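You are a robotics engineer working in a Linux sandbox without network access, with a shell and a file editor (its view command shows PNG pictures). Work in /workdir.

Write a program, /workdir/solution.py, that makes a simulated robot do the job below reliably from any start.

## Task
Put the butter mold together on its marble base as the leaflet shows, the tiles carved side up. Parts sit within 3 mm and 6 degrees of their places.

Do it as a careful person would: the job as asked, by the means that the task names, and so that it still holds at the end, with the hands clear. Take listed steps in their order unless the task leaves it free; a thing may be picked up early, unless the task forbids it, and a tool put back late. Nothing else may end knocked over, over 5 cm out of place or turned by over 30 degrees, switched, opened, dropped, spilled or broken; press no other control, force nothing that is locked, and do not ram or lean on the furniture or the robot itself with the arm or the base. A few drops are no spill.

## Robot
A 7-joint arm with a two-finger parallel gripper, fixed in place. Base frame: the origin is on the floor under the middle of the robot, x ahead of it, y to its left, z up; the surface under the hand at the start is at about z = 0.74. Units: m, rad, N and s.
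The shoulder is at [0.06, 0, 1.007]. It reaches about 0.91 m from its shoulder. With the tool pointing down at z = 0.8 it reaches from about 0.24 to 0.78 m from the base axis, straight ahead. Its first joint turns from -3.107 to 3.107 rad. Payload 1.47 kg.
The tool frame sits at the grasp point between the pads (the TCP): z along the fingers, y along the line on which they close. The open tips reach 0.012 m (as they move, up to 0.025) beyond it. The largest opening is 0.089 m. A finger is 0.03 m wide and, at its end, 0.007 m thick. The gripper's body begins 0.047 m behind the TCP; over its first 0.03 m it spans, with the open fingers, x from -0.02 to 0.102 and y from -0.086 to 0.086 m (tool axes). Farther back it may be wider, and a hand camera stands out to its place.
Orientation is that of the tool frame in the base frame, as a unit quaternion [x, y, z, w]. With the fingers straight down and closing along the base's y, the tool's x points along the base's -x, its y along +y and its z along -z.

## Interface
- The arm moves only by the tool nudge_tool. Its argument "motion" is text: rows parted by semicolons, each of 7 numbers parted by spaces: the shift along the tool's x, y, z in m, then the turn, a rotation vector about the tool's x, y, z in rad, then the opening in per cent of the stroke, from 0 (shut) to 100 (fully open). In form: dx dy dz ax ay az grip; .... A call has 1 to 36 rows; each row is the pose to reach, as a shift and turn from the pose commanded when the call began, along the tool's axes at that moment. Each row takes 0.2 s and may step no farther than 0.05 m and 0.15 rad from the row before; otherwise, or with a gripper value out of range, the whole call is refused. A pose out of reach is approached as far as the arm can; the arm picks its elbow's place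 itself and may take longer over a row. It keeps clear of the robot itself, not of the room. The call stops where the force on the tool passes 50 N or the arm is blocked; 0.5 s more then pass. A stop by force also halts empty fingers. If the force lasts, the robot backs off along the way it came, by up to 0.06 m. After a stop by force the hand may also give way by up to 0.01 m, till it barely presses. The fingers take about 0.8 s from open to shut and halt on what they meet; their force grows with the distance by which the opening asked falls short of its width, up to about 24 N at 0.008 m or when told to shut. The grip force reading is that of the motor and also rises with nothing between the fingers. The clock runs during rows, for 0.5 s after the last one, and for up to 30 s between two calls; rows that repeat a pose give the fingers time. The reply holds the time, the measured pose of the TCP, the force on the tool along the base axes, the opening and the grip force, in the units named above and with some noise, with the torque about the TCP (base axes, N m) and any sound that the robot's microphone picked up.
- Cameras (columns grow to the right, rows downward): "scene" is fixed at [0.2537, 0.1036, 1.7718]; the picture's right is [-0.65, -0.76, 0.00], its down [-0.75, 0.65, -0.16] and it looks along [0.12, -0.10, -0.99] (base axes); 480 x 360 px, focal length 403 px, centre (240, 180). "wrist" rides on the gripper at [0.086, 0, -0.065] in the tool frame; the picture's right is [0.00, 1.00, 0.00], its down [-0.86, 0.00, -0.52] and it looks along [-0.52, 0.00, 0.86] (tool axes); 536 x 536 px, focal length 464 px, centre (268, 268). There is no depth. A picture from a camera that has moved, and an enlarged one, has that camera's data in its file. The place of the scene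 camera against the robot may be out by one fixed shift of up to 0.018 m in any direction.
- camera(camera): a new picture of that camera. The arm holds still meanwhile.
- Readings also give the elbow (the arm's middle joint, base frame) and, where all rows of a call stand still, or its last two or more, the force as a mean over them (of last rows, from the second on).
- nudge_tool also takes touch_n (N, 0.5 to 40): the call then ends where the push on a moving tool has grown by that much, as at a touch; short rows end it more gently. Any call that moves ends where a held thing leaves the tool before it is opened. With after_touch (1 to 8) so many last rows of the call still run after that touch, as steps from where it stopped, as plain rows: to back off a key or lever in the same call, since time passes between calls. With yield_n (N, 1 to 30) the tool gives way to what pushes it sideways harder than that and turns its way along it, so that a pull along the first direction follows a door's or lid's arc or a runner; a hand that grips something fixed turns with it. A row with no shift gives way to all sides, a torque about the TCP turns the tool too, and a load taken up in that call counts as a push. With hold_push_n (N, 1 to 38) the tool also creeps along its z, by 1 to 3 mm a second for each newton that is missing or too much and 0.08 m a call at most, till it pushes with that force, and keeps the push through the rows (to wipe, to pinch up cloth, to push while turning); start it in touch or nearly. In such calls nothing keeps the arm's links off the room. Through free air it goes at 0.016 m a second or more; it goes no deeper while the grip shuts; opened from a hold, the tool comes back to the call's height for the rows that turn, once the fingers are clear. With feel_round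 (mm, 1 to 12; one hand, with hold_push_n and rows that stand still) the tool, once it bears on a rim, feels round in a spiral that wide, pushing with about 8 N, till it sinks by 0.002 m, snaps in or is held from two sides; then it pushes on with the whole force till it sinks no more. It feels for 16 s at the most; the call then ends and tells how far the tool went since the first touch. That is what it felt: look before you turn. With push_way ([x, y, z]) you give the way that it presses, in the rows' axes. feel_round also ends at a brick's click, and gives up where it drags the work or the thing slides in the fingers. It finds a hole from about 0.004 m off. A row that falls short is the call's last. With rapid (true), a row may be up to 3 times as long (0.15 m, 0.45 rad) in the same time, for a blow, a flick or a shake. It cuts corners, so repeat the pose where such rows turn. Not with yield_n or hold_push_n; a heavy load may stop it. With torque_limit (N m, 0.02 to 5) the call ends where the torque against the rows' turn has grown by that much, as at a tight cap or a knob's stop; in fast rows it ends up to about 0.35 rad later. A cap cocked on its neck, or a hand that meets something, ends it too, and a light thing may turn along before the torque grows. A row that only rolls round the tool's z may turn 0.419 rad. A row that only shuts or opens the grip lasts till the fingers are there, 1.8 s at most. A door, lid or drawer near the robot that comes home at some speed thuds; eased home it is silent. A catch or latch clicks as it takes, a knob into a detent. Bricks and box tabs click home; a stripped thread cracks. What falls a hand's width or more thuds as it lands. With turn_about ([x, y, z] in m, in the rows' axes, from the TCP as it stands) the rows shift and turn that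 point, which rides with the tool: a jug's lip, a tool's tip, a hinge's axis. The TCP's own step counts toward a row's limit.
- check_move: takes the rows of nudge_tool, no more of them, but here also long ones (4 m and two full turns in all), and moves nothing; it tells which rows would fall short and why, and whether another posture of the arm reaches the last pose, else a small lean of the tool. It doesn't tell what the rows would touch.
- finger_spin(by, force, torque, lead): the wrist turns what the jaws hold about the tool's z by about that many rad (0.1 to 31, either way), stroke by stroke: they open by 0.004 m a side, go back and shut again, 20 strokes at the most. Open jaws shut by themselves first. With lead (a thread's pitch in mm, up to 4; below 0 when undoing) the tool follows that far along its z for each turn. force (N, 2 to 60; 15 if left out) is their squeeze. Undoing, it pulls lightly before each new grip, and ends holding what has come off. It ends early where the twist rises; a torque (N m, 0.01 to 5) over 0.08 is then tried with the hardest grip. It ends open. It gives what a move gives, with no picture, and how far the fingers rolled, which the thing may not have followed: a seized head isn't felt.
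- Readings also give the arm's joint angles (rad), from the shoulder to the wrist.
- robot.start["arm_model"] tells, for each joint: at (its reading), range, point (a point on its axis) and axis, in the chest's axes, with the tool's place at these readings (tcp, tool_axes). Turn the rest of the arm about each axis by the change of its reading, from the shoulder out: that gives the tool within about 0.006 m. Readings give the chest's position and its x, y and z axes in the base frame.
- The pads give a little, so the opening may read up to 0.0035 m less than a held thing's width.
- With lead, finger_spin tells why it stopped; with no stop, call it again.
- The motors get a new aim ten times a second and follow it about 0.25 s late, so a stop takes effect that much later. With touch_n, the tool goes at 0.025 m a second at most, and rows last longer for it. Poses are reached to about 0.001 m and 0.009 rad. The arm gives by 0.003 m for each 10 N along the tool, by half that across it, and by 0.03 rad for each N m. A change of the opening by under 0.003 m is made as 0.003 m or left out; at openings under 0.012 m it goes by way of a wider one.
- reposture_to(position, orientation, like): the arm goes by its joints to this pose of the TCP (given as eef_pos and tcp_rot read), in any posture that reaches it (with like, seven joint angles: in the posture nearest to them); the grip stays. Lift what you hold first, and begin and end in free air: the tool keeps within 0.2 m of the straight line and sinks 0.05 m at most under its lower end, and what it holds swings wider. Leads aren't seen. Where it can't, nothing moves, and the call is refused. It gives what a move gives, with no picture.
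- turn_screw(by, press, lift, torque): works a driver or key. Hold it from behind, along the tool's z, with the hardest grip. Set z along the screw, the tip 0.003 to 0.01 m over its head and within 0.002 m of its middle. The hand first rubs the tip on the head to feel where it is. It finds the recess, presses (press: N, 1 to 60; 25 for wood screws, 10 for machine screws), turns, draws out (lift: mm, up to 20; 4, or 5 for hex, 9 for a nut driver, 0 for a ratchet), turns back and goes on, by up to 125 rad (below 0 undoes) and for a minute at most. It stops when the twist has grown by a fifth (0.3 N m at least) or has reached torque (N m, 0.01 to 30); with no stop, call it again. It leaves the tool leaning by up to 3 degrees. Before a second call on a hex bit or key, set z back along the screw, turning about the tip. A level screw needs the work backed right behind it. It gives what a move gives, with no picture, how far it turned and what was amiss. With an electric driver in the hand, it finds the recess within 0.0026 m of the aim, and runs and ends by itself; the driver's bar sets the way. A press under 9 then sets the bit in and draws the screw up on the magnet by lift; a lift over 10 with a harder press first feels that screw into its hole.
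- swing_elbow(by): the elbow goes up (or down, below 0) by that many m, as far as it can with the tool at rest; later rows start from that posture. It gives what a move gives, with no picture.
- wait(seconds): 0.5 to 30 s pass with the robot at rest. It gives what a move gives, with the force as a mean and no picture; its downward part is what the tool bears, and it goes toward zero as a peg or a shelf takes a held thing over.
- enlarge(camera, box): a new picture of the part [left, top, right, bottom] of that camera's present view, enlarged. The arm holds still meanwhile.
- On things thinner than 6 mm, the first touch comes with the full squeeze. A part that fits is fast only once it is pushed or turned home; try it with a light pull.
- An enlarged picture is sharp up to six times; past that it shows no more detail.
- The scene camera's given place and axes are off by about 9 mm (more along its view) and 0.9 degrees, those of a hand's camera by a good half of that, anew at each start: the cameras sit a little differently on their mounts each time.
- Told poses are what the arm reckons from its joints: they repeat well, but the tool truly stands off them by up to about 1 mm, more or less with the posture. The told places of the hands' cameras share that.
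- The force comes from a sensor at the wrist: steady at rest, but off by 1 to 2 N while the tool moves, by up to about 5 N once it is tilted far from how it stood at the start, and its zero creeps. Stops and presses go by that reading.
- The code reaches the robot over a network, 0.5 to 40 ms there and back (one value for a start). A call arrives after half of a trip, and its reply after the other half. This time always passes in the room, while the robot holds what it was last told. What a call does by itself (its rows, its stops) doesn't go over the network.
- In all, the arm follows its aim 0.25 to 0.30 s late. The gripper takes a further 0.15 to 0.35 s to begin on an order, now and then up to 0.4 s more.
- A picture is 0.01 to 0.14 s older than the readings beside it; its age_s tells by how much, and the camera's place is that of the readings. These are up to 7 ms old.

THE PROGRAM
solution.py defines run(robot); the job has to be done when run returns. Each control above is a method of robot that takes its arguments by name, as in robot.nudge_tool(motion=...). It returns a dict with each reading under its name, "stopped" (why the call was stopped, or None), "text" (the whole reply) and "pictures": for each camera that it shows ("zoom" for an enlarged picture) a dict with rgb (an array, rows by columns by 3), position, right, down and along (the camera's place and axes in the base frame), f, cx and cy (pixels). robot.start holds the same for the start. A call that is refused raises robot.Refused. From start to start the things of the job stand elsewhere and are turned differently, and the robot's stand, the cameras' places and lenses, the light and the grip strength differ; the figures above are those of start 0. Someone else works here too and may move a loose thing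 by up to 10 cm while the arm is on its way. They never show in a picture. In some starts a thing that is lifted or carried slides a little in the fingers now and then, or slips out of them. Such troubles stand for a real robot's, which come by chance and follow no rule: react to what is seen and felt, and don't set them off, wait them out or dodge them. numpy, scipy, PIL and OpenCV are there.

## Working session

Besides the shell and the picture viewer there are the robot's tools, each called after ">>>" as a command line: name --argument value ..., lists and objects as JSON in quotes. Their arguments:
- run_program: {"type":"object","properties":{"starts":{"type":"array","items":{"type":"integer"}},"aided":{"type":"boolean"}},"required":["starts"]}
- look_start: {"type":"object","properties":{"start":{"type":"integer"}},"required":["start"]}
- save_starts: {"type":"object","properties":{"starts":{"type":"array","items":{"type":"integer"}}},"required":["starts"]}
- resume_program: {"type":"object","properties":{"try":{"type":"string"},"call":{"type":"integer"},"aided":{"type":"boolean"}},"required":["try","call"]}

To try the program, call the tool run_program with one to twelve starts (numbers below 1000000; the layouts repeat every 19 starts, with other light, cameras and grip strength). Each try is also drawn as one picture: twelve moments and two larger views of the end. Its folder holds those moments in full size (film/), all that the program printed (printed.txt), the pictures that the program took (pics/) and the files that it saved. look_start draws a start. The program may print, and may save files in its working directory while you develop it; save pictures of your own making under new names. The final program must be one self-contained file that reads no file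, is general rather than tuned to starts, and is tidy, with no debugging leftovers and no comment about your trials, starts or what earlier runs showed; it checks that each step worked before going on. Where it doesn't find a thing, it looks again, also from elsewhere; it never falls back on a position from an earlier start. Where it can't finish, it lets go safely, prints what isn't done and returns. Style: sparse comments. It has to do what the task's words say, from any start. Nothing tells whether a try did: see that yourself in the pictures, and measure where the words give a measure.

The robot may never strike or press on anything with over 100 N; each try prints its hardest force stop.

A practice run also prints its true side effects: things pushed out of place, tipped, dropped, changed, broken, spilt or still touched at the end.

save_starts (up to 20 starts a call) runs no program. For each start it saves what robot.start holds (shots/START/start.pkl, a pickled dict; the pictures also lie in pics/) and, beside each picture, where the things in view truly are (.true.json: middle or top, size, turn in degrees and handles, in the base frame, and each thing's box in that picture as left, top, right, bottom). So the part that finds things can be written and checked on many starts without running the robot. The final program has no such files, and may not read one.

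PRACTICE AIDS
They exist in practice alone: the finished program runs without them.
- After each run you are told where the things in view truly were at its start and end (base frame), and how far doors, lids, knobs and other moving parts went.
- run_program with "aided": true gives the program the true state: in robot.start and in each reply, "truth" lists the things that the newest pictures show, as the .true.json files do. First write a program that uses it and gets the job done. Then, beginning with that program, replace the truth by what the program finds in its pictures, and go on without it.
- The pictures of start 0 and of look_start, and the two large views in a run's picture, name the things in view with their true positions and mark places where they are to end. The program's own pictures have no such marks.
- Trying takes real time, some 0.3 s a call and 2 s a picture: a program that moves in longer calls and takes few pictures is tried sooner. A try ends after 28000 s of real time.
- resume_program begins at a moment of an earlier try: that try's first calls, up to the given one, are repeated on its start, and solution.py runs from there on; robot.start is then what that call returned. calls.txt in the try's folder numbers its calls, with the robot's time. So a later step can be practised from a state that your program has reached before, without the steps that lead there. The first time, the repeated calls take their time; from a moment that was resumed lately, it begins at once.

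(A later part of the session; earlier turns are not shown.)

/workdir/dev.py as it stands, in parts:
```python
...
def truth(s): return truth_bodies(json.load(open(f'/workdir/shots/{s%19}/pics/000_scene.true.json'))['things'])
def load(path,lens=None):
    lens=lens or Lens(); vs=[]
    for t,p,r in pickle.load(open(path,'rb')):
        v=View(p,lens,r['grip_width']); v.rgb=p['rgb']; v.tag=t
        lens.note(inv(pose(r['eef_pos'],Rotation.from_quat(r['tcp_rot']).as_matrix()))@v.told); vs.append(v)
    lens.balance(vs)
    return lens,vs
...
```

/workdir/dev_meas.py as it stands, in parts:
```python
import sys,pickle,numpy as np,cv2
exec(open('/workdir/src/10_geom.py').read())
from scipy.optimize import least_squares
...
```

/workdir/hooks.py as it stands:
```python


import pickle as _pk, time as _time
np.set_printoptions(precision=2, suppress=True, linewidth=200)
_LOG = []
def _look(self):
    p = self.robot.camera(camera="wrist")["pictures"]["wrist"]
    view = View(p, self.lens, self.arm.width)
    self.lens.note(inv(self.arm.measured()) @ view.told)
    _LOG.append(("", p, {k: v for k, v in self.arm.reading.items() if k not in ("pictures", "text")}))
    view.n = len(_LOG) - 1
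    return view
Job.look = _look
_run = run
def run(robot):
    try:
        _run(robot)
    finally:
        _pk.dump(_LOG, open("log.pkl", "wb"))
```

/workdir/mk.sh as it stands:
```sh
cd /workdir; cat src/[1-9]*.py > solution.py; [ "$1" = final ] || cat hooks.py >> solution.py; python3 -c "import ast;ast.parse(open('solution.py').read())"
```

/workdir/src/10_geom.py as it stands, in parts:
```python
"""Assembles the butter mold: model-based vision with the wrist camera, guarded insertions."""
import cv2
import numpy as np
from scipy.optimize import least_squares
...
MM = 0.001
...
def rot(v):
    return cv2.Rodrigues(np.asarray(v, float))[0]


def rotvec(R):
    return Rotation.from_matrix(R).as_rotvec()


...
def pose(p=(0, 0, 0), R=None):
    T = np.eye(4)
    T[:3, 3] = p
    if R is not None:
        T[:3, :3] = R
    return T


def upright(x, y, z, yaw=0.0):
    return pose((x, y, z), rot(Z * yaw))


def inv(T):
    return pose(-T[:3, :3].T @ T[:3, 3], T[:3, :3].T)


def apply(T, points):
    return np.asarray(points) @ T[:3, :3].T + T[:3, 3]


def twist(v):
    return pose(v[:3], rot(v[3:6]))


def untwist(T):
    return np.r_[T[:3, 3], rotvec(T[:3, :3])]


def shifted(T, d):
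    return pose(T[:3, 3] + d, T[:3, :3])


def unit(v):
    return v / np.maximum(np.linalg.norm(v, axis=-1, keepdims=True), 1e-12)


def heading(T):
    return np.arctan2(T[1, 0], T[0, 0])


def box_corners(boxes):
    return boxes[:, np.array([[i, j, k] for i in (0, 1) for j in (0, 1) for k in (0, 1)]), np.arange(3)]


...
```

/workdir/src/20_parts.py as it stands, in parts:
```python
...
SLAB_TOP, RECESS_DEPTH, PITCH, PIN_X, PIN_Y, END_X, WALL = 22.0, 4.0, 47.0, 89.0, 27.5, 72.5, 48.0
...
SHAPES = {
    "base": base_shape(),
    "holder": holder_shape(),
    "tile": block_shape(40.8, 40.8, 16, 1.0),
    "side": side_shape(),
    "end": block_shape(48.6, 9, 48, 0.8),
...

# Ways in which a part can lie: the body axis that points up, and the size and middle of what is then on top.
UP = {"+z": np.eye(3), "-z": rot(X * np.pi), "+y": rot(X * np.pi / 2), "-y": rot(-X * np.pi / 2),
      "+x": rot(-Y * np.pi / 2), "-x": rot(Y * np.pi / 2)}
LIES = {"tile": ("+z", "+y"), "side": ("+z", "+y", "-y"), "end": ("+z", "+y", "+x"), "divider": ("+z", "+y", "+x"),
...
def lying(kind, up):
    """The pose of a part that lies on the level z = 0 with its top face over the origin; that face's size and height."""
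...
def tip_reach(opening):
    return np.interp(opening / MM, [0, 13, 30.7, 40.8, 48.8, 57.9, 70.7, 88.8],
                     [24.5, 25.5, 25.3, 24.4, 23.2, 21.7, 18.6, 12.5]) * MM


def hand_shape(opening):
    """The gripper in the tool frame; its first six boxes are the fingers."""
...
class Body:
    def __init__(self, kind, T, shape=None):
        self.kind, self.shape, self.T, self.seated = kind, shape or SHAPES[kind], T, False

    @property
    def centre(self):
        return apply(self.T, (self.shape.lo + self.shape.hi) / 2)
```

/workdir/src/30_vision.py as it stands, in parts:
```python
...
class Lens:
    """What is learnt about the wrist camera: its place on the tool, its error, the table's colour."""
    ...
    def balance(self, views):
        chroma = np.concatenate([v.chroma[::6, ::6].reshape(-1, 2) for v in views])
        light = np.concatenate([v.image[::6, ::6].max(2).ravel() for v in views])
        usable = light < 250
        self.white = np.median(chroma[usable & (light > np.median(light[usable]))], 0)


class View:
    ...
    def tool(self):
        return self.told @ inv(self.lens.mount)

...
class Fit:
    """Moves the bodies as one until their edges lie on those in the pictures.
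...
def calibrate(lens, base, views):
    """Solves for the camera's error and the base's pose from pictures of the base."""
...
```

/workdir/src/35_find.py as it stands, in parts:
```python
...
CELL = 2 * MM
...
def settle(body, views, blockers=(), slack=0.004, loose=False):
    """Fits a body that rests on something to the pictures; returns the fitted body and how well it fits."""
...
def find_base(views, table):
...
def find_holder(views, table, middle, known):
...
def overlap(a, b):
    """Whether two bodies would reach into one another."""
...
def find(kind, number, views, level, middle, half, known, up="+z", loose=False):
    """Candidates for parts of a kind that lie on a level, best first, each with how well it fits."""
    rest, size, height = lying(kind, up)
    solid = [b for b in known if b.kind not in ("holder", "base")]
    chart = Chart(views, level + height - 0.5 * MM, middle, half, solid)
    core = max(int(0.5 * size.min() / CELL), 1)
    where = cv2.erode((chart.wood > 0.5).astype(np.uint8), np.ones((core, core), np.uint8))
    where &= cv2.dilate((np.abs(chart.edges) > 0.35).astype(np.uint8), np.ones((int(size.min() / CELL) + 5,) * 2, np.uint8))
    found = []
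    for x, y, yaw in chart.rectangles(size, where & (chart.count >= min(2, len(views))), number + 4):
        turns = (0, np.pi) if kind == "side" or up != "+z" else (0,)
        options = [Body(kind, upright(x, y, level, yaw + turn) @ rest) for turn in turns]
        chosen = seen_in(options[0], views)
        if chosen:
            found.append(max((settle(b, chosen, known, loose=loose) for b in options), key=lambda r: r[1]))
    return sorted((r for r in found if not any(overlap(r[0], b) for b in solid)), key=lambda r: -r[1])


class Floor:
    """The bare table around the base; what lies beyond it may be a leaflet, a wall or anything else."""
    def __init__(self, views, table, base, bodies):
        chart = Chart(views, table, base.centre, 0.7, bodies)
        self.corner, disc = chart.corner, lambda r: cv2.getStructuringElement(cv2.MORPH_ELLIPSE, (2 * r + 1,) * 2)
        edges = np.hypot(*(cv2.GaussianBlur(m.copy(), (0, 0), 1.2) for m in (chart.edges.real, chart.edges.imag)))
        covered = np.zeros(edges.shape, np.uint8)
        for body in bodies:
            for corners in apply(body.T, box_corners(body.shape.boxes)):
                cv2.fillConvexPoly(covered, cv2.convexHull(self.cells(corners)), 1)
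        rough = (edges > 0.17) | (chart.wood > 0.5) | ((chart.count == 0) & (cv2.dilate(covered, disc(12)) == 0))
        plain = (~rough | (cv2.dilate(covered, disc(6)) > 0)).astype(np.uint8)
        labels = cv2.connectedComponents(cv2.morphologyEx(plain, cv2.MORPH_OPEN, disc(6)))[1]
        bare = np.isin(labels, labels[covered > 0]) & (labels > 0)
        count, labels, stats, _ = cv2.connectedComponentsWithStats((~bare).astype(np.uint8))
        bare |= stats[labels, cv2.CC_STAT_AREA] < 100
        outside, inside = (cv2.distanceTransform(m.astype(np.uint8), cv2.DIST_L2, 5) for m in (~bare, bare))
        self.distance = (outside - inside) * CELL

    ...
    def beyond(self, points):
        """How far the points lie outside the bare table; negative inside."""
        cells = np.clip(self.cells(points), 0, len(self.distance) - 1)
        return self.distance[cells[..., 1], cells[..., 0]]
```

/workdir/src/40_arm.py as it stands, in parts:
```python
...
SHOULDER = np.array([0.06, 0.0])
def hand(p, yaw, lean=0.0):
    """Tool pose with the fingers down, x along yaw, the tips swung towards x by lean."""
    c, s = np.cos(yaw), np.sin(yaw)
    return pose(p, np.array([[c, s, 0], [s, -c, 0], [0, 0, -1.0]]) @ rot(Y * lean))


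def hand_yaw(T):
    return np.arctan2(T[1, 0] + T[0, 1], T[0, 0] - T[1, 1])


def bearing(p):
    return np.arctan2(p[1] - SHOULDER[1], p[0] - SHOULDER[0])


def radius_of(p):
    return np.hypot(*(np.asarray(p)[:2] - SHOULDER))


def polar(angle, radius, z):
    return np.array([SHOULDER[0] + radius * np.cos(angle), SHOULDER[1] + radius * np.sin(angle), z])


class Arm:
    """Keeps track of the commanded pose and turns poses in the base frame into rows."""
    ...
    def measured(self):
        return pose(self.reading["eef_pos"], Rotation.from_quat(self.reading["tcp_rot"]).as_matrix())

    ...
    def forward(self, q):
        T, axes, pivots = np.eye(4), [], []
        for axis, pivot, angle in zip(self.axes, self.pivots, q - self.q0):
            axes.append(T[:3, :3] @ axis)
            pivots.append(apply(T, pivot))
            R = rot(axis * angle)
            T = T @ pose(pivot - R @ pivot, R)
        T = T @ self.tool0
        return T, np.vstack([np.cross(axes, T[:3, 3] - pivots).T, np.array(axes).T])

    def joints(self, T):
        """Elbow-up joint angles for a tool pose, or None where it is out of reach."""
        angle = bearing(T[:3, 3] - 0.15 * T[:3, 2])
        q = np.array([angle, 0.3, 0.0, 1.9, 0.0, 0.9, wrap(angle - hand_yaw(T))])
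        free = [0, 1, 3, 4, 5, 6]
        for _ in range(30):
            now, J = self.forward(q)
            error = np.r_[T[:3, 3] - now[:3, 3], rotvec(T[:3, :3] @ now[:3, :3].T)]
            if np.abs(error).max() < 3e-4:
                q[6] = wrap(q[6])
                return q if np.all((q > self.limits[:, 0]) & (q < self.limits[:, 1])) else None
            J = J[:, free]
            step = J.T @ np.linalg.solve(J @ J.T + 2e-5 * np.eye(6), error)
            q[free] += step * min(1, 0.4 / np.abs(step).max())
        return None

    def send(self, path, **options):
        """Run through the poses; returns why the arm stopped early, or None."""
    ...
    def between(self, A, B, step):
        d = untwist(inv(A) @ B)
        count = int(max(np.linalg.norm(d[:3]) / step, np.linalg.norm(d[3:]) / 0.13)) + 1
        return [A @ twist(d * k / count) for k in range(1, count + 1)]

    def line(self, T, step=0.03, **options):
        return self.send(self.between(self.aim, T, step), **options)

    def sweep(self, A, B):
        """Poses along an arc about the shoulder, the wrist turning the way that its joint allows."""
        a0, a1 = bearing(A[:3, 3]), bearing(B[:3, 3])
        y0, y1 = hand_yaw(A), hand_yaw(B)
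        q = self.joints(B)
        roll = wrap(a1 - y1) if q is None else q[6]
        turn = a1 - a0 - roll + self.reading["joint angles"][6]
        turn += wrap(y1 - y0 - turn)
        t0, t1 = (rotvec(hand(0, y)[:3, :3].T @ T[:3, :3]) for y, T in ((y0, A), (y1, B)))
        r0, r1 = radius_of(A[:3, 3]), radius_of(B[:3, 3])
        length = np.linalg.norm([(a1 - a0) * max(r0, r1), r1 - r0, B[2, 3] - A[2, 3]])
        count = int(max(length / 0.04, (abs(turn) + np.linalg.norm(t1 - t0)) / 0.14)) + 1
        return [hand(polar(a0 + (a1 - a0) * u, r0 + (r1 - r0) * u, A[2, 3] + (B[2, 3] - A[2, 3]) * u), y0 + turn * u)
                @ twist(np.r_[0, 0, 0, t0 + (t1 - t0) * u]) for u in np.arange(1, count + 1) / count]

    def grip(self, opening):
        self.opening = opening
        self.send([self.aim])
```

View /workdir/v/c.png

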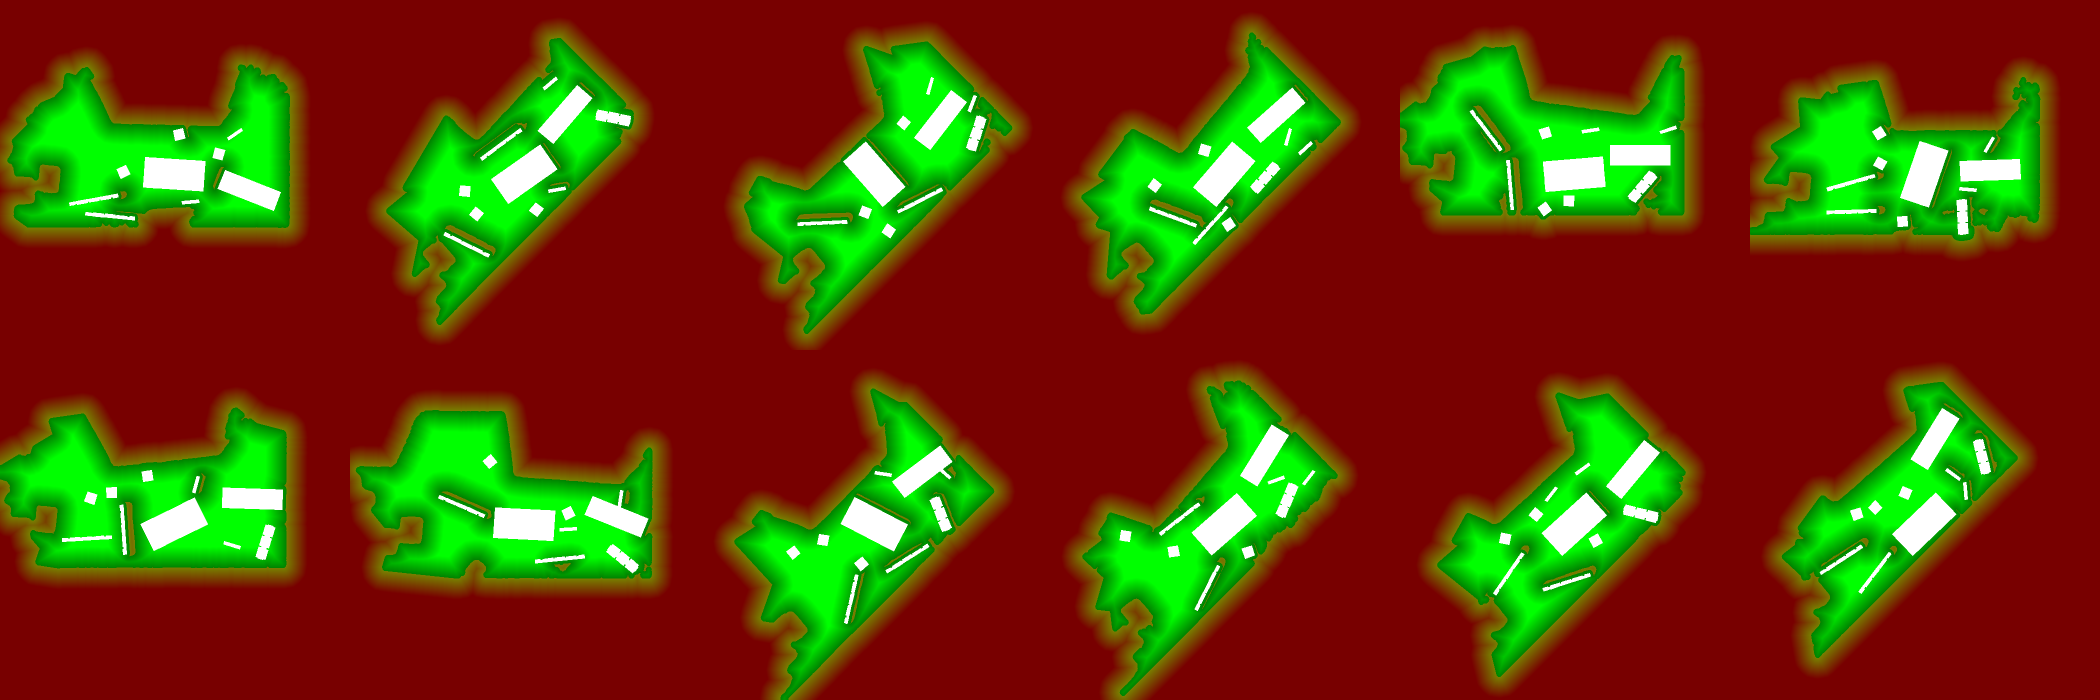

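```bash
cd /workdir; python3 - <<'E'
s=open('src/35_find.py').read()
s=s.replace('''        count, labels, stats, _ = cv2.connectedComponentsWithStats((~bare).astype(np.uint8))
        bare |= stats[labels, cv2.CC_STAT_AREA] < 100
''','''        _, labels, stats, _ = cv2.connectedComponentsWithStats((~bare).astype(np.uint8))
        bare |= (stats[labels, cv2.CC_STAT_AREA] < 100) | ~np.isin(labels, labels[cv2.dilate(covered, disc(22)) == 0])
''')
s=s.replace("if not any(overlap(r[0], b) for b in solid))","if not any(overlap(r[0], b) for b in known if b in solid or kind == \"tile\"))")
open('src/35_find.py','w').write(s)
s=open('src/10_geom.py').read()
s=s.replace("import cv2\n","from functools import lru_cache\nfrom itertools import permutations, product\n\nimport cv2\n")
open('src/10_geom.py','w').write(s)

s=open('src/40_arm.py').read()
s=s.replace("        return T, np.vstack([np.cross(axes, T[:3, 3] - pivots).T, np.array(axes).T])","        return T, np.vstack([np.cross(axes, T[:3, 3] - pivots).T, np.array(axes).T]), np.array(pivots)")
s=s.replace("now, J = self.forward(q)","now, J, _ = self.forward(q)")
s=s.replace('''def bearing(p):
    return np.arctan2(p[1] - SHOULDER[1], p[0] - SHOULDER[0])


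def radius_of(p):
    return np.hypot(*(np.asarray(p)[:2] - SHOULDER))
''','''def hand_lean(T):
    return np.arctan2(T[..., 2, 0], -T[..., 2, 2])


def bearing(p):
    return np.arctan2(p[..., 1] - SHOULDER[1], p[..., 0] - SHOULDER[0])


def radius_of(p):
    return np.linalg.norm(p[..., :2] - SHOULDER, axis=-1)
''')
s=s.replace("np.arctan2(T[1, 0] + T[0, 1], T[0, 0] - T[1, 1])","np.arctan2(T[..., 1, 0] + T[..., 0, 1], T[..., 0, 0] - T[..., 1, 1])")
s=s.replace("def sweep(self, A, B):","def sweep(self, A, B, dip=0.0):")
old=s[s.index("        length = np.linalg.norm([(a1 - a0)"):s.index("    def grip(self")]
new='''        length = np.linalg.norm([(a1 - a0) * max(r0, r1), abs(r1 - r0) + np.pi * dip, B[2, 3] - A[2, 3]])
        count = int(max(length / 0.04, (abs(turn) + np.linalg.norm(t1 - t0)) * (1.5 if dip else 1) / 0.14)) + 1
        path = []
        for u in np.arange(1, count + 1) / count:
            r, v = r0 + (r1 - r0) * u, u * u * (3 - 2 * u) if dip else u
            p = polar(a0 + (a1 - a0) * u, max(r - dip * np.sin(np.pi * u), min(r, 0.32)), A[2, 3] + (B[2, 3] - A[2, 3]) * u)
            path.append(hand(p, y0 + turn * v) @ twist(np.r_[0, 0, 0, t0 + (t1 - t0) * v]))
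        return path

'''
s=s.replace(old,new)
open('src/40_arm.py','w').write(s)

s=open('src/20_parts.py').read()
s=s.replace('''

# Ways in which''','''

def spun(kind, axis, angle=np.pi):
    middle = Z * SHAPES[kind].hi[2] / 2
    return pose(middle) @ pose(R=rot(axis * angle)) @ pose(-middle)


SYMMETRIES = {
    "tile": [spun("tile", Z, k * np.pi / 2) for k in range(4)],
    "side": [np.eye(4), spun("side", Y)],
    "end": [np.eye(4)] + [spun("end", axis) for axis in (X, Y, Z)],
    "divider": [np.eye(4)] + [spun("divider", axis) for axis in (X, Y, Z)],
    "clamp": [np.eye(4), spun("clamp", Z)],
    "presser": [np.eye(4), spun("presser", Z)],
}

# The leaflet's steps: each kind's seats (x, y, z over the slab, turn) and how far a part slides in.
STEPS = {
    "tile": ([(i * PITCH, 0, -RECESS_DEPTH, 0) for i in (-1, 0, 1)], RECESS_DEPTH),
    "side": ([(0, PIN_Y, 0, 0), (0, -PIN_Y, 0, np.pi)], 14.0),
    "end": ([(i * END_X, 0, 0, np.pi / 2) for i in (-1, 1)], WALL),
    "divider": ([(i * PITCH / 2, 0, 0, np.pi / 2) for i in (-1, 1)], WALL),
    "clamp": ([(i * PIN_X, 0, WALL - 18, np.pi / 2) for i in (-1, 1)], 18.0),
    "presser": ([(0, 0, 16 - RECESS_DEPTH, 0)], WALL - 16 + RECESS_DEPTH),
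}

# Ways in which''')
s=s.replace("self.kind, self.shape, self.T, self.seated = kind, shape or SHAPES[kind], T, False","self.kind, self.shape, self.T, self.seat = kind, shape or SHAPES[kind], T, None")
s+='''
    @property
    def corners(self):
        return apply(self.T, box_corners(self.shape.boxes))
'''
open('src/20_parts.py','w').write(s)
s=open('src/35_find.py').read()
s=s.replace("for corners in apply(body.T, box_corners(body.shape.boxes)):","for corners in body.corners:")
open('src/35_find.py','w').write(s)
E
cat > src/45_plan.py <<'E'


# ---------------------------------------------------------------- planning grasps

PICK_SPARES, RELEASE_SPARE = (0.016, 0.009), 0.008


def pinches(kind):
    """The boxes of a part that the pads can take between them, each with the axis on which they close."""
    shape = SHAPES[kind]
    if kind == "clamp":
        return [(shape.boxes[0], axis) for axis in (0, 1)]
    if kind == "presser":
        return [(shape.boxes[3], 1), (shape.boxes[1], 1), (np.array([[-67, -8, 0], [67, 8, 58]]) * MM, 2)]
    return [(np.array([shape.lo, shape.hi]), axis) for axis in range(3) if shape.hi[axis] - shape.lo[axis] < 0.07]


def transformed(poses, points):
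    return points @ poses[:, :3, :3].transpose(0, 2, 1) + poses[:, None, :3, 3]


@lru_cache(None)
def hand_points(width, spare):
    """Points on the front and the flanks of the space that the hand takes up as it opens by spare."""
    shut, wide = hand_shape(width).boxes, hand_shape(width + spare).boxes
    points = []
    for i, (lo, hi) in enumerate(zip(np.minimum(shut[:, 0], wide[:, 0]), np.maximum(shut[:, 1], wide[:, 1]))):
        step = 0.005 if i < 4 else 0.009 if i < 6 else 0.014
        grid = np.stack(np.meshgrid(*[np.linspace(a, b, int((b - a) / step) + 2) for a, b in zip(lo, hi)]), -1).reshape(-1, 3)
        points.append(grid[(grid[:, 2] == hi[2]) | (grid[:, 0] == lo[0]) | (grid[:, 0] == hi[0])])
    return np.concatenate(points).astype(np.float32)


@lru_cache(None)
def grips(kind):
    """For each width: tool poses in the part's frame, their costs, and which of them differ only in depth."""
    shape, sets = SHAPES[kind], []
    for (lo, hi), axis in pinches(kind):
        half, width = (hi - lo) / 2, hi[axis] - lo[axis]
        tip, (b, c) = tip_reach(width), [k for k in range(3) if k != axis]
        aims = [[0.0] + [s * d for d in [h - 0.01] * int(h > 0.014) + [0.035, 0.06] * int(h > 0.08) for s in (-1, 1)]
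                for h in half[[b, c]]]
        poses, depths = [], np.arange(-14, 7) * MM
        for u, v, sign, angle in product(*aims, (-1, 1), np.arange(24) * np.pi / 12):
            y, z = np.eye(3)[axis] * sign, np.eye(3)[b] * np.cos(angle) + np.eye(3)[c] * np.sin(angle)
            T = pose((lo + hi) / 2 + np.eye(3)[b] * u + np.eye(3)[c] * v - (tip - 0.0085) * z, np.c_[np.cross(y, z), y, z])
            poses.append(np.repeat(T[None], len(depths), 0))
            poses[-1][:, :3, 3] += depths[:, None] * z
        poses, group = np.concatenate(poses), np.repeat(np.arange(len(poses)), len(depths))
        pad = transformed(poses, np.array([(x, 0, tip - d) for x in np.linspace(-12.5, 12.5, 6) * MM for d in (np.arange(8) + 0.5) * 0.0021]))
        cover = np.clip((half - np.abs(pad - (lo + hi) / 2))[..., [b, c]].min(2) / 0.002 + 0.5, 0, 1).mean(1)
        most = np.prod(np.minimum(np.sort(2 * half[[b, c]]), (0.017, 0.03))) / 0.017 / 0.03
        keep = cover > 0.35 * most
        poses, group, cover, pad = poses[keep], group[keep], cover[keep], pad[keep]
        near = [(x, y * (width / 2 + 0.005), tip) for x in (-0.015, 0, 0.015) for y in (-1, 1)]
        near += [(x, 0, z) for x, z in ((-0.012, tip - 0.054), (0.012, tip - 0.054), (-0.028, -0.043), (0.028, -0.043),
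                                        (0.07, -0.056), (0.092, -0.056), (0.116, -0.056), (-0.056, -0.08))]
        near = transformed(poses, np.array(near))[:, :, None]
        keep = ~((near > shape.boxes[:, 0] - 1.5 * MM) & (near < shape.boxes[:, 1] + 1.5 * MM)).all(3).any((1, 2))
        lever = np.abs(pad.mean(1)[:, 0]) / (0.05 if half[0] > 0.03 or kind == "presser" else 0.025)
        cost = 2 * (1 - np.minimum(cover / most, 1)) ** 2 + lever ** 2 + 0.3 * (1 - most) + 2 * width
        sets.append((round(width, 4), poses[keep], cost[keep], group[keep]))
    return sets


class Relief:
    """The heights of what stands around a place, widened a little."""

    def __init__(self, bodies, table, middle):
        self.corner, self.height = middle[:2] - 0.3, np.full((600, 600), table, np.float32)
        for corners in sorted((c for b in bodies for c in b.corners), key=lambda c: c[:, 2].max()):
            hull = cv2.convexHull(np.round((corners[:, :2] - self.corner) / MM * 8).astype(np.int32))
            cv2.fillConvexPoly(self.height, hull, float(corners[:, 2].max()), shift=3)
        self.height = cv2.dilate(self.height, cv2.getStructuringElement(cv2.MORPH_ELLIPSE, (5, 5)))

    def clearance(self, points):
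        cells = np.clip((points[..., :2] - self.corner) / MM + 0.5, 0, 599).astype(np.int32)
        return points[..., 2] - self.height[cells[..., 1], cells[..., 0]]


class Plan:
    """Take the part at grip (the tool in its frame) and bring it to goal: a seat, or a spot on the table."""

    def __init__(self, cost=np.inf, grip=None, width=0.0, spare=0.0, goal=None, turn=None):
        self.cost, self.grip, self.width, self.spare, self.goal, self.turn = cost, grip, width, spare, goal, turn
        self.seat = None


class Planner:
    def __init__(self, arm, floor, table):
        self.arm, self.floor, self.table = arm, floor, table

    def overhang(self, points, tcp):
        """How far the points stand out over what is not bare table, more than their height allows."""
        excess = self.floor.beyond(points) - np.minimum(0.42 * (points[..., 2] - self.table), 0.04)
        return np.maximum(excess * (radius_of(points) > radius_of(tcp)[..., None] - 0.04), 0).max(-1)

    def stand(self, tools, width, spare, relief, leaning):
        """What it costs to have the hand at these poses; infinite where it would touch something."""
        cost, lean, tcp = np.full(len(tools), np.inf), hand_lean(tools), tools[:, :3, 3]
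        wrist = tcp - 0.27 * tools[:, :3, 2]
        ok = (np.abs(tools[:, 2, 1]) < 0.2) & (lean > -0.6) & (lean < 1.12) & (radius_of(wrist) < 0.76)
        ok &= tcp[:, 2] + tip_reach(width) * tools[:, 2, 2] > self.table
        if ok.any():
            points = transformed(tools[ok].astype(np.float32), hand_points(width, spare))
            room = relief.clearance(points).min(1)
            cost[ok] = np.where(room < 1.1 * MM, np.inf, leaning * (lean[ok] / 0.45) ** 2 + 0.1 * (lean[ok] < -0.1)
                                + 0.15 * np.clip(1 - room / 0.003, 0, 1) + self.overhang(points[:, ::2], tcp[ok]) / 0.006)
        return cost

    def posture(self, tool):
        """What it costs the arm to reach a pose and to rise from it."""
        q, above = self.arm.joints(tool), self.arm.joints(shifted(tool, 0.04 * Z))
        if q is None or above is None or abs(q[6]) > 2.75 or min(q[3], above[3]) < 0.42:
            return np.inf
        pivots = self.arm.forward(q)[2]
        wrist = pivots[5] + 0.055 * np.array([X, -X, Y, -Y, -Z])
        if wrist[:, 2].min() < self.table + 0.07:
            return np.inf
        return (3 * max(abs(q[6]) - 2.2, 0) ** 2 + 4 * max(0.8 - q[3], 0) ** 2 + 4 * max(q[3] - 2.85, 0)
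                + self.overhang(wrist, tool[:3, 3]) / 0.01)

    def carry(self, kind, start, goal, others, seating):
        """The best single grasp that takes a part from start to goal, or to a pose that looks the same."""
        here, there = (Relief(others, self.table, T[:3, 3]) for T in (start, goal))
        options = []
        for width, poses, cost, group in grips(kind):
            picks = np.array([self.stand(start @ poses, width, spare, here, 0.3) + 0.3 * i for i, spare in enumerate(PICK_SPARES)])
            ok = np.isfinite(picks.min(0))
            poses, cost, group, spares = poses[ok], (cost + picks.min(0))[ok], group[ok], picks.argmin(0)[ok]
            for turn in SYMMETRIES[kind]:
                total = cost + self.stand(goal @ inv(turn) @ poses, width, RELEASE_SPARE, there, 1.4 if seating else 0.1)
                order = np.argsort(total)
                for i in order[np.unique(group[order], return_index=True)[1]]:
                    if np.isfinite(total[i]):
                        options.append(Plan(total[i], poses[i], width, PICK_SPARES[spares[i]], goal, turn))
        best = Plan()
        for plan in sorted(options, key=lambda p: p.cost)[:250]:
            if plan.cost >= best.cost:
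                break
            plan.cost += self.posture(start @ plan.grip)
            if plan.cost < best.cost:
                plan.cost += self.posture(goal @ inv(plan.turn) @ plan.grip)
            best = min(best, plan, key=lambda p: p.cost)
        return best

    def spots(self, kind, up, near, others):
        """Free places on the table for a part that lies one way, the roomiest for each heading."""
        rest = lying(kind, up)[0]
        lo, hi = (f(apply(rest, box_corners(SHAPES[kind].boxes)), axis=(0, 1)) for f in (np.min, np.max))
        outline = np.array(list(product(*[np.linspace(a, b, int((b - a) / 0.012) + 2) for a, b in zip(lo[:2], hi[:2])], [0])))
        taken = (self.floor.distance > 0).astype(np.uint8)
        for corners in (c for b in others for c in b.corners):
            cv2.fillConvexPoly(taken, cv2.convexHull(self.floor.cells(corners)), 1)
        room = cv2.distanceTransform(1 - taken, cv2.DIST_L2, 5) * CELL
        places = np.c_[np.argwhere(room[::5, ::5] > 0.025)[:, ::-1] * 5 * CELL + self.floor.corner]
        places = np.c_[places, np.full(len(places), self.table)]
        for yaw in np.arange(12) * np.pi / 6 if len(places) else ():
            cells = np.clip(self.floor.cells(places[:, None] + outline @ rot(Z * yaw).T), 0, len(room) - 1)
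            free = room[cells[..., 1], cells[..., 0]].min(1)
            merit = (np.minimum(free, 0.07) - 0.25 * np.maximum(np.abs(radius_of(places) - 0.5) - 0.08, 0)
                     - 0.03 * np.linalg.norm(places - near, axis=1) - (free < 0.02))
            if merit.max() > -0.5:
                yield upright(*places[merit.argmax()], yaw) @ rest

    def turns_needed(self, kind):
        """For each way of lying, how many quarter turns in the hand bring the part upright."""
        axes = {up: R[2] for up, R in UP.items()}
        count = {up: 0 for up, a in axes.items() if any((S[:3, :3] @ a)[2] > 0.9 for S in SYMMETRIES[kind])}
        for level in range(3):
            for (up, a), (to, b) in product(axes.items(), repeat=2):
                if count.get(to) == level and any(abs(np.cross(a, b)[axis]) > 0.9 for _, axis in pinches(kind)):
                    count.setdefault(up, level + 1)
        return count

    def detour(self, part, goals, others):
        """The first leg of a way to one of the goals by way of the table, at the cost of the whole way."""
        needed = self.turns_needed(part.kind)
        now = max(UP, key=lambda up: UP[up][2] @ part.T[2, :3])
        best = Plan()
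        for up in UP:
            if needed.get(up) != max(needed[now] - 1, 0) or UP[up][2] @ UP[now][2] < (-0.5 if needed[now] else 0.5):
                continue
            for spot in self.spots(part.kind, up, goals[0][:3, 3], others):
                plan = self.carry(part.kind, part.T, spot, others, False)
                plan.cost += 1.5
                if plan.cost < best.cost and not needed[up]:
                    plan.cost += min(min(self.carry(part.kind, spot, goal, others, True).cost for goal in goals), 30)
                best = min(best, plan, key=lambda p: p.cost)
        return best
E
cat > dev_plan.py <<'E'
exec(open('/workdir/dev.py').read())
for p in sys.argv[1:]:
    s=int(p.split('start')[1]); lens,vs=load(p+'/log.pkl'); B=truth(s); base=Body('base',B[0].T); calibrate(lens,base,vs)
    if not any(b.kind=='holder' for b in B):
        e=[b for b in B if b.kind in('end','divider')]; c=np.mean([b.T[:3,3] for b in e],0); d=unit(e[3].T[:3,3]-e[0].T[:3,3]); B.append(Body('holder',upright(*(c+.04*d)[:2],.74,np.arctan2(d[1],d[0]))))
    class R: start=pickle.load(open(f'/workdir/shots/{s}/start.pkl','rb'))
    P=Planner(Arm(R),Floor(vs,.74,base,B),.74); t=time.time(); out=''
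    for kind,(seats,entry) in STEPS.items():
        parts=[b for b in B if b.kind==kind]; goals=[B[0].T@upright(x*MM,y*MM,(z+22)*MM,a) for x,y,z,a in seats]
        C=[[P.carry(kind,b.T,g,[o for o in B if o is not b],True) for g in goals] for b in parts]
        perm=min(permutations(range(len(goals))),key=lambda q:sum(min(C[i][j].cost,20) for i,j in enumerate(q)))
        for i,j in sorted(enumerate(perm),key=lambda ij:C[ij[0]][ij[1]].cost):
            b=parts[i]; pl=P.carry(kind,b.T,goals[j],[o for o in B if o is not b],True); out+=' '+kind[0]+'%.1f'%pl.cost
            if pl.cost<99 and abs(hand_lean(b.T@pl.grip))>.1: out+='(l%.0f)'%np.degrees(hand_lean(b.T@pl.grip))
            if pl.cost<99 and abs(pl.grip[0,3])>.02 and kind=='side': out+='(x%.0f)'%(pl.grip[0,3]*1000)
            if pl.cost>2.5:
                d=P.detour(b,[goals[j]],[o for o in B if o is not b]); out+='[det %.1f l%.0f]'%(d.cost,np.degrees(hand_lean(b.T@d.grip)) if d.cost<99 else 0)
            b.T=goals[j]
    print(s,'%.0fs'%(time.time()-t),out)
E
(python3 dev_plan.py runs/012_start{0,1,2,3,4,5} > /tmp/a.txt 2>&1 & python3 dev_plan.py runs/012_start{6,10,12,15,17,18} > /tmp/b.txt 2>&1; wait); cat /tmp/a.txt /tmp/b.txt
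```

```text
0 13s  t0.2 t0.4 t2.1 s0.0 s0.0 e0.0 e0.0 d0.0 d0.0 c0.2 c0.2 p0.7
1 12s  t0.2 t0.4 t0.4 s0.0 s0.0 e0.0 e0.0 d0.0 d0.0 c0.2 c0.2 p0.0
2 12s  t0.2 t0.4 t0.4 s0.0 s0.5(x35) e0.0 e0.0 d0.0 d0.0 c0.2 c0.6 p0.0
3 14s  t0.2 t0.5 t0.8 s0.0 s0.0 e0.0 e0.0 d0.0 d0.0 c0.2 c0.2 p0.0
4 14s  t0.4 t1.7 t1.8 s0.0 s0.1 e0.0 e0.0 d0.0 d0.0 c0.2 c0.6 p0.0
5 13s  t0.2 t0.4 t0.4 s0.0 s0.0 e0.0 e0.0 d0.0 d0.0 c0.2 c0.2 p0.3
6 13s  t0.2 t0.4 t0.4 s0.0 s0.0 e0.0 e0.0 d0.0 d0.0 c0.2 c0.2 p0.0
10 12s  t0.2 t0.4 t1.4 s0.0 s0.1 e0.0 e0.0 d0.0 d0.0 c0.2 c0.2 p0.0
12 18s  t0.4 t0.4 tinf[det 3.2 l30] s0.0 s0.0 e0.0 e0.0 d0.0 d0.0 c0.2 c0.3 p0.0
15 19s  t0.4 t0.4 tinf[det 3.2 l30] s0.0 s0.0 e0.0 e0.0 d0.0 d0.0 c0.2 c0.2 p0.0
17 16s  t0.4 t0.4 tinf[det 2.7 l15] s0.0 s1.0(l15)(x38) e0.0 e0.0 d0.0 d0.0 c0.2 c0.2 p0.0
18 10s  t0.2 t0.4 t0.4 s0.0 s0.1 e0.0 e0.0 d0.0 d0.0 c0.2 c0.2 p0.0
```

```bash
cd /workdir; cat > src/50_job.py <<'E'


# ---------------------------------------------------------------- the job

TABLE = 0.74
HOVER = 0.004
NAMES = {"tile": "carved tile", "side": "grooved side", "end": "end board", "divider": "thin divider",
         "clamp": "pinned clamp", "presser": "triple presser"}


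def note(*words):
    pass


class Stuck(Exception):
    pass


class Job:
    def __init__(self, robot):
        self.robot, self.arm, self.lens = robot, Arm(robot), Lens()
        self.table, self.base, self.holder, self.parts, self.planner = TABLE, None, None, [], None
        self.held, self.hold = None, None

    # ---- what is where

    def bodies(self, *but):
        return [b for b in [self.base, self.holder] + self.parts if b and b is not self.held and b not in but]

    def mold(self):
        return [self.base] + [p for p in self.parts if p.seat is not None]

    def seat_pose(self, kind, index):
        x, y, z, turn = STEPS[kind][0][index]
        return self.base.T @ upright(x * MM, y * MM, (z + SLAB_TOP) * MM, turn)

    def open_seats(self, kind):
        return [i for i in range(len(STEPS[kind][0])) if not any(p.kind == kind and p.seat == i for p in self.parts)]

    def look(self):
        view = View(self.robot.camera(camera="wrist")["pictures"]["wrist"], self.lens, self.arm.width)
        self.lens.note(inv(self.arm.measured()) @ view.told)
        return view

    def facing(self, target, yaw, lean, distance):
        """The tool pose from which the camera looks at a point."""
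        camera = hand((0, 0, 0), yaw, lean) @ self.lens.mount
        return hand(target - distance * camera[:3, 2] - camera[:3, 3], yaw, lean)

    def tour(self, poses):
        views = []
        for T in poses:
            if self.arm.joints(T) is not None:
                self.travel(T)
                views.append(self.look())
        return views

    def survey(self):
        scene = self.robot.start["pictures"]["scene"]
        eye, axis = np.array(scene["position"]), np.array(scene["along"])
        middle = bearing(eye + axis * (self.table - eye[2]) / axis[2])
        way = 1 if bearing(self.arm.aim[:3, 3]) < middle else -1
        views = self.tour(hand(polar(a, 0.34, self.table + 0.36), a, 0.85) for a in middle + way * np.radians([-46, -23, 0, 23, 46]))
        self.lens.balance(views)
        views += self.tour(hand(polar(a, 0.3, self.table + 0.32), a, 0.4) for a in middle + way * np.radians([45, 15, -15, -45]))
        self.base = find_base(views[:5], self.table) or find_base(views[5:], self.table)
        top = self.base.T[:3, 3] + Z * SLAB_TOP * MM
        poses = []
        for turn, lean, distance, ahead in ((2.1, 0.2, 0.3, 0), (1.4, 0.85, 0.46, 0.12), (0.6, 0.2, 0.3, 0), (0, 0.75, 0.46, 0.08),
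                                            (-0.6, 0.2, 0.3, 0), (-1.4, 0.85, 0.46, 0.12), (-2.1, 0.2, 0.3, 0)):
            yaw = bearing(top) + way * turn
            poses.append(self.facing(top + ahead * rot(Z * yaw)[:, 0], yaw, lean, distance))
        views += self.tour(poses)
        calibrate(self.lens, self.base, views)
        self.table = self.base.T[2, 3]
        note("lens", untwist(self.lens.error) * 1000, self.base.T[:3, 3] * 1000)
        for kind in ("side", "presser", "end", "divider", "tile", "clamp"):
            if kind == "end":
                self.holder = find_holder(views, self.table, self.base.centre, self.bodies())[0]
            number = len(STEPS[kind][0])
            if kind in ("end", "divider"):
                found = find(kind, 4, views, self.table + 0.005, self.holder.centre, 0.14, self.bodies())
            else:
                found = find(kind, number, views, self.table, self.base.centre, 0.6, self.bodies())
            for body, quality in found:
                if quality > 0.45 and number and not any(overlap(body, p) for p in self.parts):
                    self.parts.append(body)
                    number -= 1
                    note(kind, body.centre * 1000, round(quality, 2))
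        self.planner = Planner(self.arm, Floor(views, self.table, self.base, self.bodies()), self.table)

    def fit_mold(self, views, slack=0.0):
        """Updates the pose of the base and all that is seated on it."""
        mold, held = self.mold(), [Body(self.held.kind, views[-1].tool @ self.hold)] if self.held else []
        fit = Fit(mold, views, shifted(self.base.T, 0.04 * Z), [0.003, 0.003, 0.0007, 0.002, 0.002, 0.02],
                  self.bodies(*mold) + held, [slack, slack, 0, 0, 0, 5 * slack] if slack else None)
        note("  mold", fit.twist * 1000, round(fit.support, 2), fit.count)
        if fit.support < 0.5 or fit.count < 60:
            return False
        T = fit.D @ self.base.T
        top = apply(T, (0, 0, 0.04))
        D = upright(*top - 0.04 * Z, heading(T)) @ inv(self.base.T)
        for body in mold:
            body.T = D @ body.T
        return True

    def fit_hold(self, view):
        """Updates the held part's pose in the hand."""
        body, pads = Body(self.held.kind, view.tool @ self.hold), view.tool @ pose((0, 0, 0.017))
        fit = Fit([body], [view], pads, [0.0007, 0.0004, 0.0007, 0.004, 0.008, 0.005], reach=[0, 0.001, 0, 0, 0, 0])
        wide = Fit([body], [view], pads, [0.01, 0.0004, 0.01, 0.004, 0.2, 0.005], reach=[0.008, 0.001, 0.008, 0, 0.2, 0])
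        note("  hold", fit.twist * 1000, round(fit.support, 2), fit.count, "wide", wide.twist * 1000, round(wide.support, 2))
        if wide.support > fit.support + 0.08:
            fit = wide
        self.hold = inv(view.tool) @ fit.D @ body.T
        return fit.support

    # ---- moving

    def envelope(self, T):
        """Corner points of the hand and of what it holds."""
        points = box_corners(hand_shape(max(self.arm.opening, self.arm.width)).boxes).reshape(-1, 3)
        if self.held:
            points = np.r_[points, Body(self.held.kind, self.hold).corners.reshape(-1, 3)]
        return apply(T, points)

    def lifted(self, T):
        """The pose raised clear of all that stands on the table, and drawn in if it is out of reach."""
        top = max([b.corners[..., 2].max() for b in self.bodies()] + [self.table + 0.058])
        T = shifted(T, Z * max(top + 0.022 - self.envelope(T)[:, 2].min(), 0))
        for _ in range(12):
            q = self.arm.joints(T)
            if q is not None and q[3] > 0.35 or radius_of(T[:3, 3]) < 0.5:
                break
            T = shifted(T, -0.01 * rot(Z * bearing(T[:3, 3]))[:, 0])
        return T

    def travel(self, T):
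        """Rises, swings over and ends at or above the pose."""
        A, B = self.lifted(self.arm.aim), self.lifted(T)
        options = []
        for dip in (0, 0.05, 0.1, 0.18) if self.planner else (0,):
            path = [shifted(P, Z * max(min(self.envelope(A)[:, 2].min(), self.envelope(B)[:, 2].min()) - self.envelope(P)[:, 2].min(), 0))
                    for P in self.arm.sweep(A, B, dip)]
            cost = 0.03 * dip + 0.02 * any(self.arm.joints(P) is None for P in path[1::3])
            if self.planner:
                cost += max(self.planner.overhang(self.envelope(P), P[:3, 3]) for P in path)
            options.append((cost, path))
            if cost < 0.004:
                break
        path = min(options, key=lambda o: o[0])[1]
        rise = self.arm.between(self.arm.aim, A, 0.02) if np.abs(A - self.arm.aim).max() > MM else []
        stop = self.arm.send(rise + path + path[-1:])
        if stop:
            note("  travel stopped:", stop)
        return stop

    def steer(self, view, want):
        """The pose to command so that the held part comes to want, in steps that the motors can make."""
        turn = rotvec(want[:3, :3] @ (view.tool @ self.hold)[:3, :3].T)
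        R = rot(np.where(np.abs(turn) > 0.0055, turn, 0))
        step = want[:3, 3] - R @ view.tool[:3, :3] @ self.hold[:3, 3] - view.tool[:3, 3]
        note("  steer", step * 1000, np.degrees(turn))
        there = np.abs(step[:2]).max() < 0.62 * MM and np.abs(turn).max() < 0.007
        return pose(self.arm.aim[:3, 3] + np.round(step / MM) * MM, R @ self.arm.aim[:3, :3]), there

    # ---- picking

    def choose(self, kind):
        """The part to move next and how."""
        parts, seats = [p for p in self.parts if p.kind == kind and p.seat is None], self.open_seats(kind)
        plans = {(p, s): self.planner.carry(kind, p.T, self.seat_pose(kind, s), self.bodies(p), True) for p in parts for s in seats}
        worth = lambda pair: min(plans[pair].cost, 20) + 0.3 * np.linalg.norm(pair[0].centre - plans[pair].goal[:3, 3]) \
            if plans[pair].goal is not None else 21
        pairs = min((list(zip(parts, order)) for order in permutations(seats)), key=lambda pairs: sum(map(worth, pairs)))
        for part, seat in sorted(pairs, key=worth):
            plan = self.plan_for(part, seat)
            if np.isfinite(plan.cost):
                return part, seat, plan
        raise Stuck("no way to take a " + NAMES[kind])

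    def plan_for(self, part, seat):
        goal, others = self.seat_pose(part.kind, seat), self.bodies(part)
        plan = self.planner.carry(part.kind, part.T, goal, others, True)
        plan.seat = seat
        if plan.cost > 2.6:
            plan = min(plan, self.planner.detour(part, [goal], others), key=lambda p: p.cost)
        return plan

    def take(self, part, plan):
        """Looks at the part again and picks it up; False if it has to be planned anew."""
        arm, grasp = self.arm, part.T @ plan.grip
        arm.opening = plan.width + plan.spare
        back = np.clip(np.tan(hand_lean(grasp)), 0, 0.7) * rot(Z * hand_yaw(grasp))[:, 0]
        self.travel(shifted(grasp, 0.09 * (Z - back)))
        view = self.look()
        seen, quality = settle(part, [view], self.bodies(part), 0.006, loose=part.kind in ("end", "divider", "clamp"))
        change = untwist(inv(part.T) @ seen.T)
        note("  seen", change * 1000, round(quality, 2))
        if quality < 0.5:
            raise Stuck("lost " + part.kind)
        level = seen.T[2, 3] - part.T[2, 3]
        part.T = seen.T
        if np.linalg.norm(change[:3]) > 0.005 or np.linalg.norm(change[3:]) > 0.15:
            return False
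        grasp = part.T @ plan.grip
        target = pose(arm.aim[:3, 3] + np.round((grasp[:3, 3] - view.tool[:3, 3]) / MM) * MM, grasp[:3, :3])
        above = shifted(target, 0.045 * Z)
        stop = arm.send(arm.between(arm.aim, above, 0.01) + arm.between(above, target, 0.005), touch_n=5)
        if stop:
            note("  approach stopped:", stop, arm.force)
            raise Stuck("approach")
        arm.grip(0)
        note("  grip", arm.width * 1000, arm.reading["finger_force"], arm.force, arm.reading["joint angles"])
        if not -0.004 < arm.width - plan.width < 0.002:
            raise Stuck("width")
        off = untwist(inv(grasp) @ arm.measured())
        self.held, self.hold = part, twist([-off[0], 0, -off[2], 0, -off[4], 0]) @ inv(plan.grip) @ plan.turn
        return True

    # ---- placing

    def release(self, width):
        self.arm.grip(width + RELEASE_SPARE)
        self.held.T = self.arm.measured() @ self.hold
        self.held = None

    def insert(self, plan):
        arm, part = self.arm, self.held
        entry = STEPS[part.kind][1] * MM
        self.travel(shifted(self.seat_pose(part.kind, plan.seat), Z * (entry + 0.04)) @ inv(self.hold))
        view = self.look()
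        for attempt in range(5):
            self.fit_hold(view)
            if not self.fit_mold([view], 0.003 if attempt == 0 else 0):
                raise Stuck("mold")
            goal = self.seat_pose(part.kind, plan.seat)
            target, there = self.steer(view, shifted(goal, Z * (entry + HOVER)))
            if attempt and there or attempt == 4:
                break
            arm.send(arm.between(arm.aim, target, 0.01) + [target], touch_n=5)
            view = self.look()
        deep = (goal @ inv(self.hold))[2, 3]
        left = lambda: arm.measured()[2, 3] - deep
        stop = arm.line(shifted(arm.aim, -Z * (left() + 0.002)), 0.002, touch_n=4)
        note("  down", stop, round(left() * 1000, 1), arm.force)
        for _ in range(3):
            if left() < 0.0015:
                break
            before = arm.measured()
            arm.send([arm.aim] * 3, hold_push_n=8, feel_round=3, push_way=list(-arm.aim[2, :3]))
            note("  felt", (arm.measured() - before)[:3, 3] * 1000, round(left() * 1000, 1), arm.force, arm.reading["text"][:400])
            arm.aim = arm.measured()
            if left() > 0.0015:
                stop = arm.line(shifted(arm.aim, -Z * (left() + 0.002)), 0.002, touch_n=4)
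                note("  down", stop, round(left() * 1000, 1), arm.force)
        if left() > 0.002:
            raise Stuck("not in")
        self.release(plan.width)
        part.T = goal
        self.travel(shifted(arm.aim, 0.08 * Z))
        view = self.look()
        self.fit_mold([view])
        seen, quality = settle(Body(part.kind, self.seat_pose(part.kind, plan.seat)), [view], self.bodies(part), 0, loose=True)
        off = untwist(inv(self.seat_pose(part.kind, plan.seat)) @ seen.T)
        note("  seated", off * 1000, round(quality, 2))
        part.seat, part.T = plan.seat, self.seat_pose(part.kind, plan.seat)

    def set_down(self, plan):
        arm, part = self.arm, self.held
        self.travel(plan.goal @ inv(self.hold))
        view = self.look()
        self.fit_hold(view)
        target = plan.goal @ inv(self.hold)
        arm.line(shifted(target, 0.02 * Z), 0.01, touch_n=5)
        stop = arm.line(shifted(target, -0.003 * Z), 0.002, touch_n=3)
        note("  set down", stop, (arm.measured() - target)[:3, 3] * 1000)
        self.release(plan.width)

    def work(self):
        self.survey()
        for kind in STEPS:
            while self.open_seats(kind):
                part, seat, plan = self.choose(kind)
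                note(kind, part.centre * 1000, "seat", plan.seat, "cost %.1f" % plan.cost, "lean %.0f" % np.degrees(hand_lean(part.T @ plan.grip)),
                     "t", self.arm.reading["time"])
                if self.take(part, plan):
                    self.set_down(plan) if plan.seat is None else self.insert(plan)


def run(robot):
    Job(robot).work()
E
python3 - <<'E'
s=open('/workdir/hooks.py').read()
s=s.replace('_LOG = []\n','''_LOG = []
_NOTES = open("notes.txt", "w")
def note(*words):
    print("[%d]" % (len(_LOG) - 1), *words, file=_NOTES, flush=True)
''')
s=s.replace('''    _LOG.append(("", p,''','''    _LOG.append((dict(err=self.lens.error, mount=self.lens.mount, bodies=[(b.kind, b.T.copy(), b.seat) for b in self.bodies()], held=self.held and (self.held.kind, self.hold.copy())), p,''')
open('/workdir/hooks.py','w').write(s)
E
sh mk.sh
```

```text
(no output)
```

>>> run_program --starts '[6]'

```text
start 6: the program crashed; ended at 369 s after 168 calls; force stops 0; side effects: mould divider1 is still touched; picture: runs/013_start6/film.png
truly, at the start (base frame, m): marble mold base middle [0.432, -0.059, 0.758], turned -64.0 degrees; carved tile middle [0.625, 0.048, 0.748], turned 8.0 degrees; carved tile middle [0.537, 0.275, 0.748], turned 70.0 degrees; carved tile middle [0.559, 0.192, 0.748], turned -89.0 degrees; grooved side middle [0.41, 0.145, 0.764], turned -176.0 degrees; grooved side middle [0.375, 0.29, 0.764], turned 93.0 degrees; end board middle [0.538, -0.272, 0.769], turned -92.0 degrees; end board middle [0.537, -0.312, 0.769], turned -92.0 degrees; thin divider middle [0.535, -0.352, 0.769], turned -92.0 degrees; thin divider middle [0.534, -0.392, 0.769], turned -92.0 degrees; pinned clamp middle [0.348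, -0.291, 0.755], turned 164.0 degrees; pinned clamp middle [0.59, -0.146, 0.755], turned 75.0 degrees; triple presser middle [0.36, -0.424, 0.769], turned 163.0 degrees
truly, at the end (base frame, m): marble mold base middle [0.422, -0.067, 0.758], turned -63.0 degrees; carved tile middle [0.444, -0.109, 0.767], turned 27.0 degrees; carved tile middle [0.401, -0.025, 0.767], turned 27.0 degrees; carved tile middle [0.422, -0.068, 0.767], turned 27.0 degrees; grooved side middle [0.398, -0.08, 0.786], turned 117.0 degrees; grooved side middle [0.447, -0.055, 0.786], turned -63.0 degrees; end board middle [0.389, -0.003, 0.786], turned -63.0 degrees; thin divider middle [0.433, -0.088, 0.786], turned -63.0 degrees; thin divider middle [0.411, -0.046, 0.786], turned -63.0 degrees; pinned clamp middle [0.348, -0.291, 0.755], turned 164.0 degrees; pinned clamp middle [0.59, -0.146, 0.755], turned 75.0 degrees; triple presser middle [0.36, -0.424, 0.769], turned 163.0 degrees; slotted holder middle [0.534, -0.371, 0.748], turned -92.0 degrees; leaflet middle [0.793, -0.017, 0.873], turned -84.0 degrees
truly, parts that move: red mailer right inner wall turns from 90 (shut) to 0 (open) degrees: 0 at the start, 0 to 0 on the way, 0 at the end; red mailer right back ear turns from 90 (shut) to 0 (open) degrees: 0 at the start, 0 to 0 on the way, 0 at the end
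Traceback (most recent call last):
  File "solution.py", line 1352, in run
    _run(robot)
    ~~~~^^^^^^^
  File "solution.py", line 1332, in run
    Job(robot).work()
    ~~~~~~~~~~~~~~~^^
  File "solution.py", line 1328, in work
    self.set_down(plan) if plan.seat is None else self.insert(plan)
                                                  ~~~~~~~~~~~^^^^^^
  File "solution.py", line 1298, in insert
    raise Stuck("not in")
<run_path>.Stuck: not in
```

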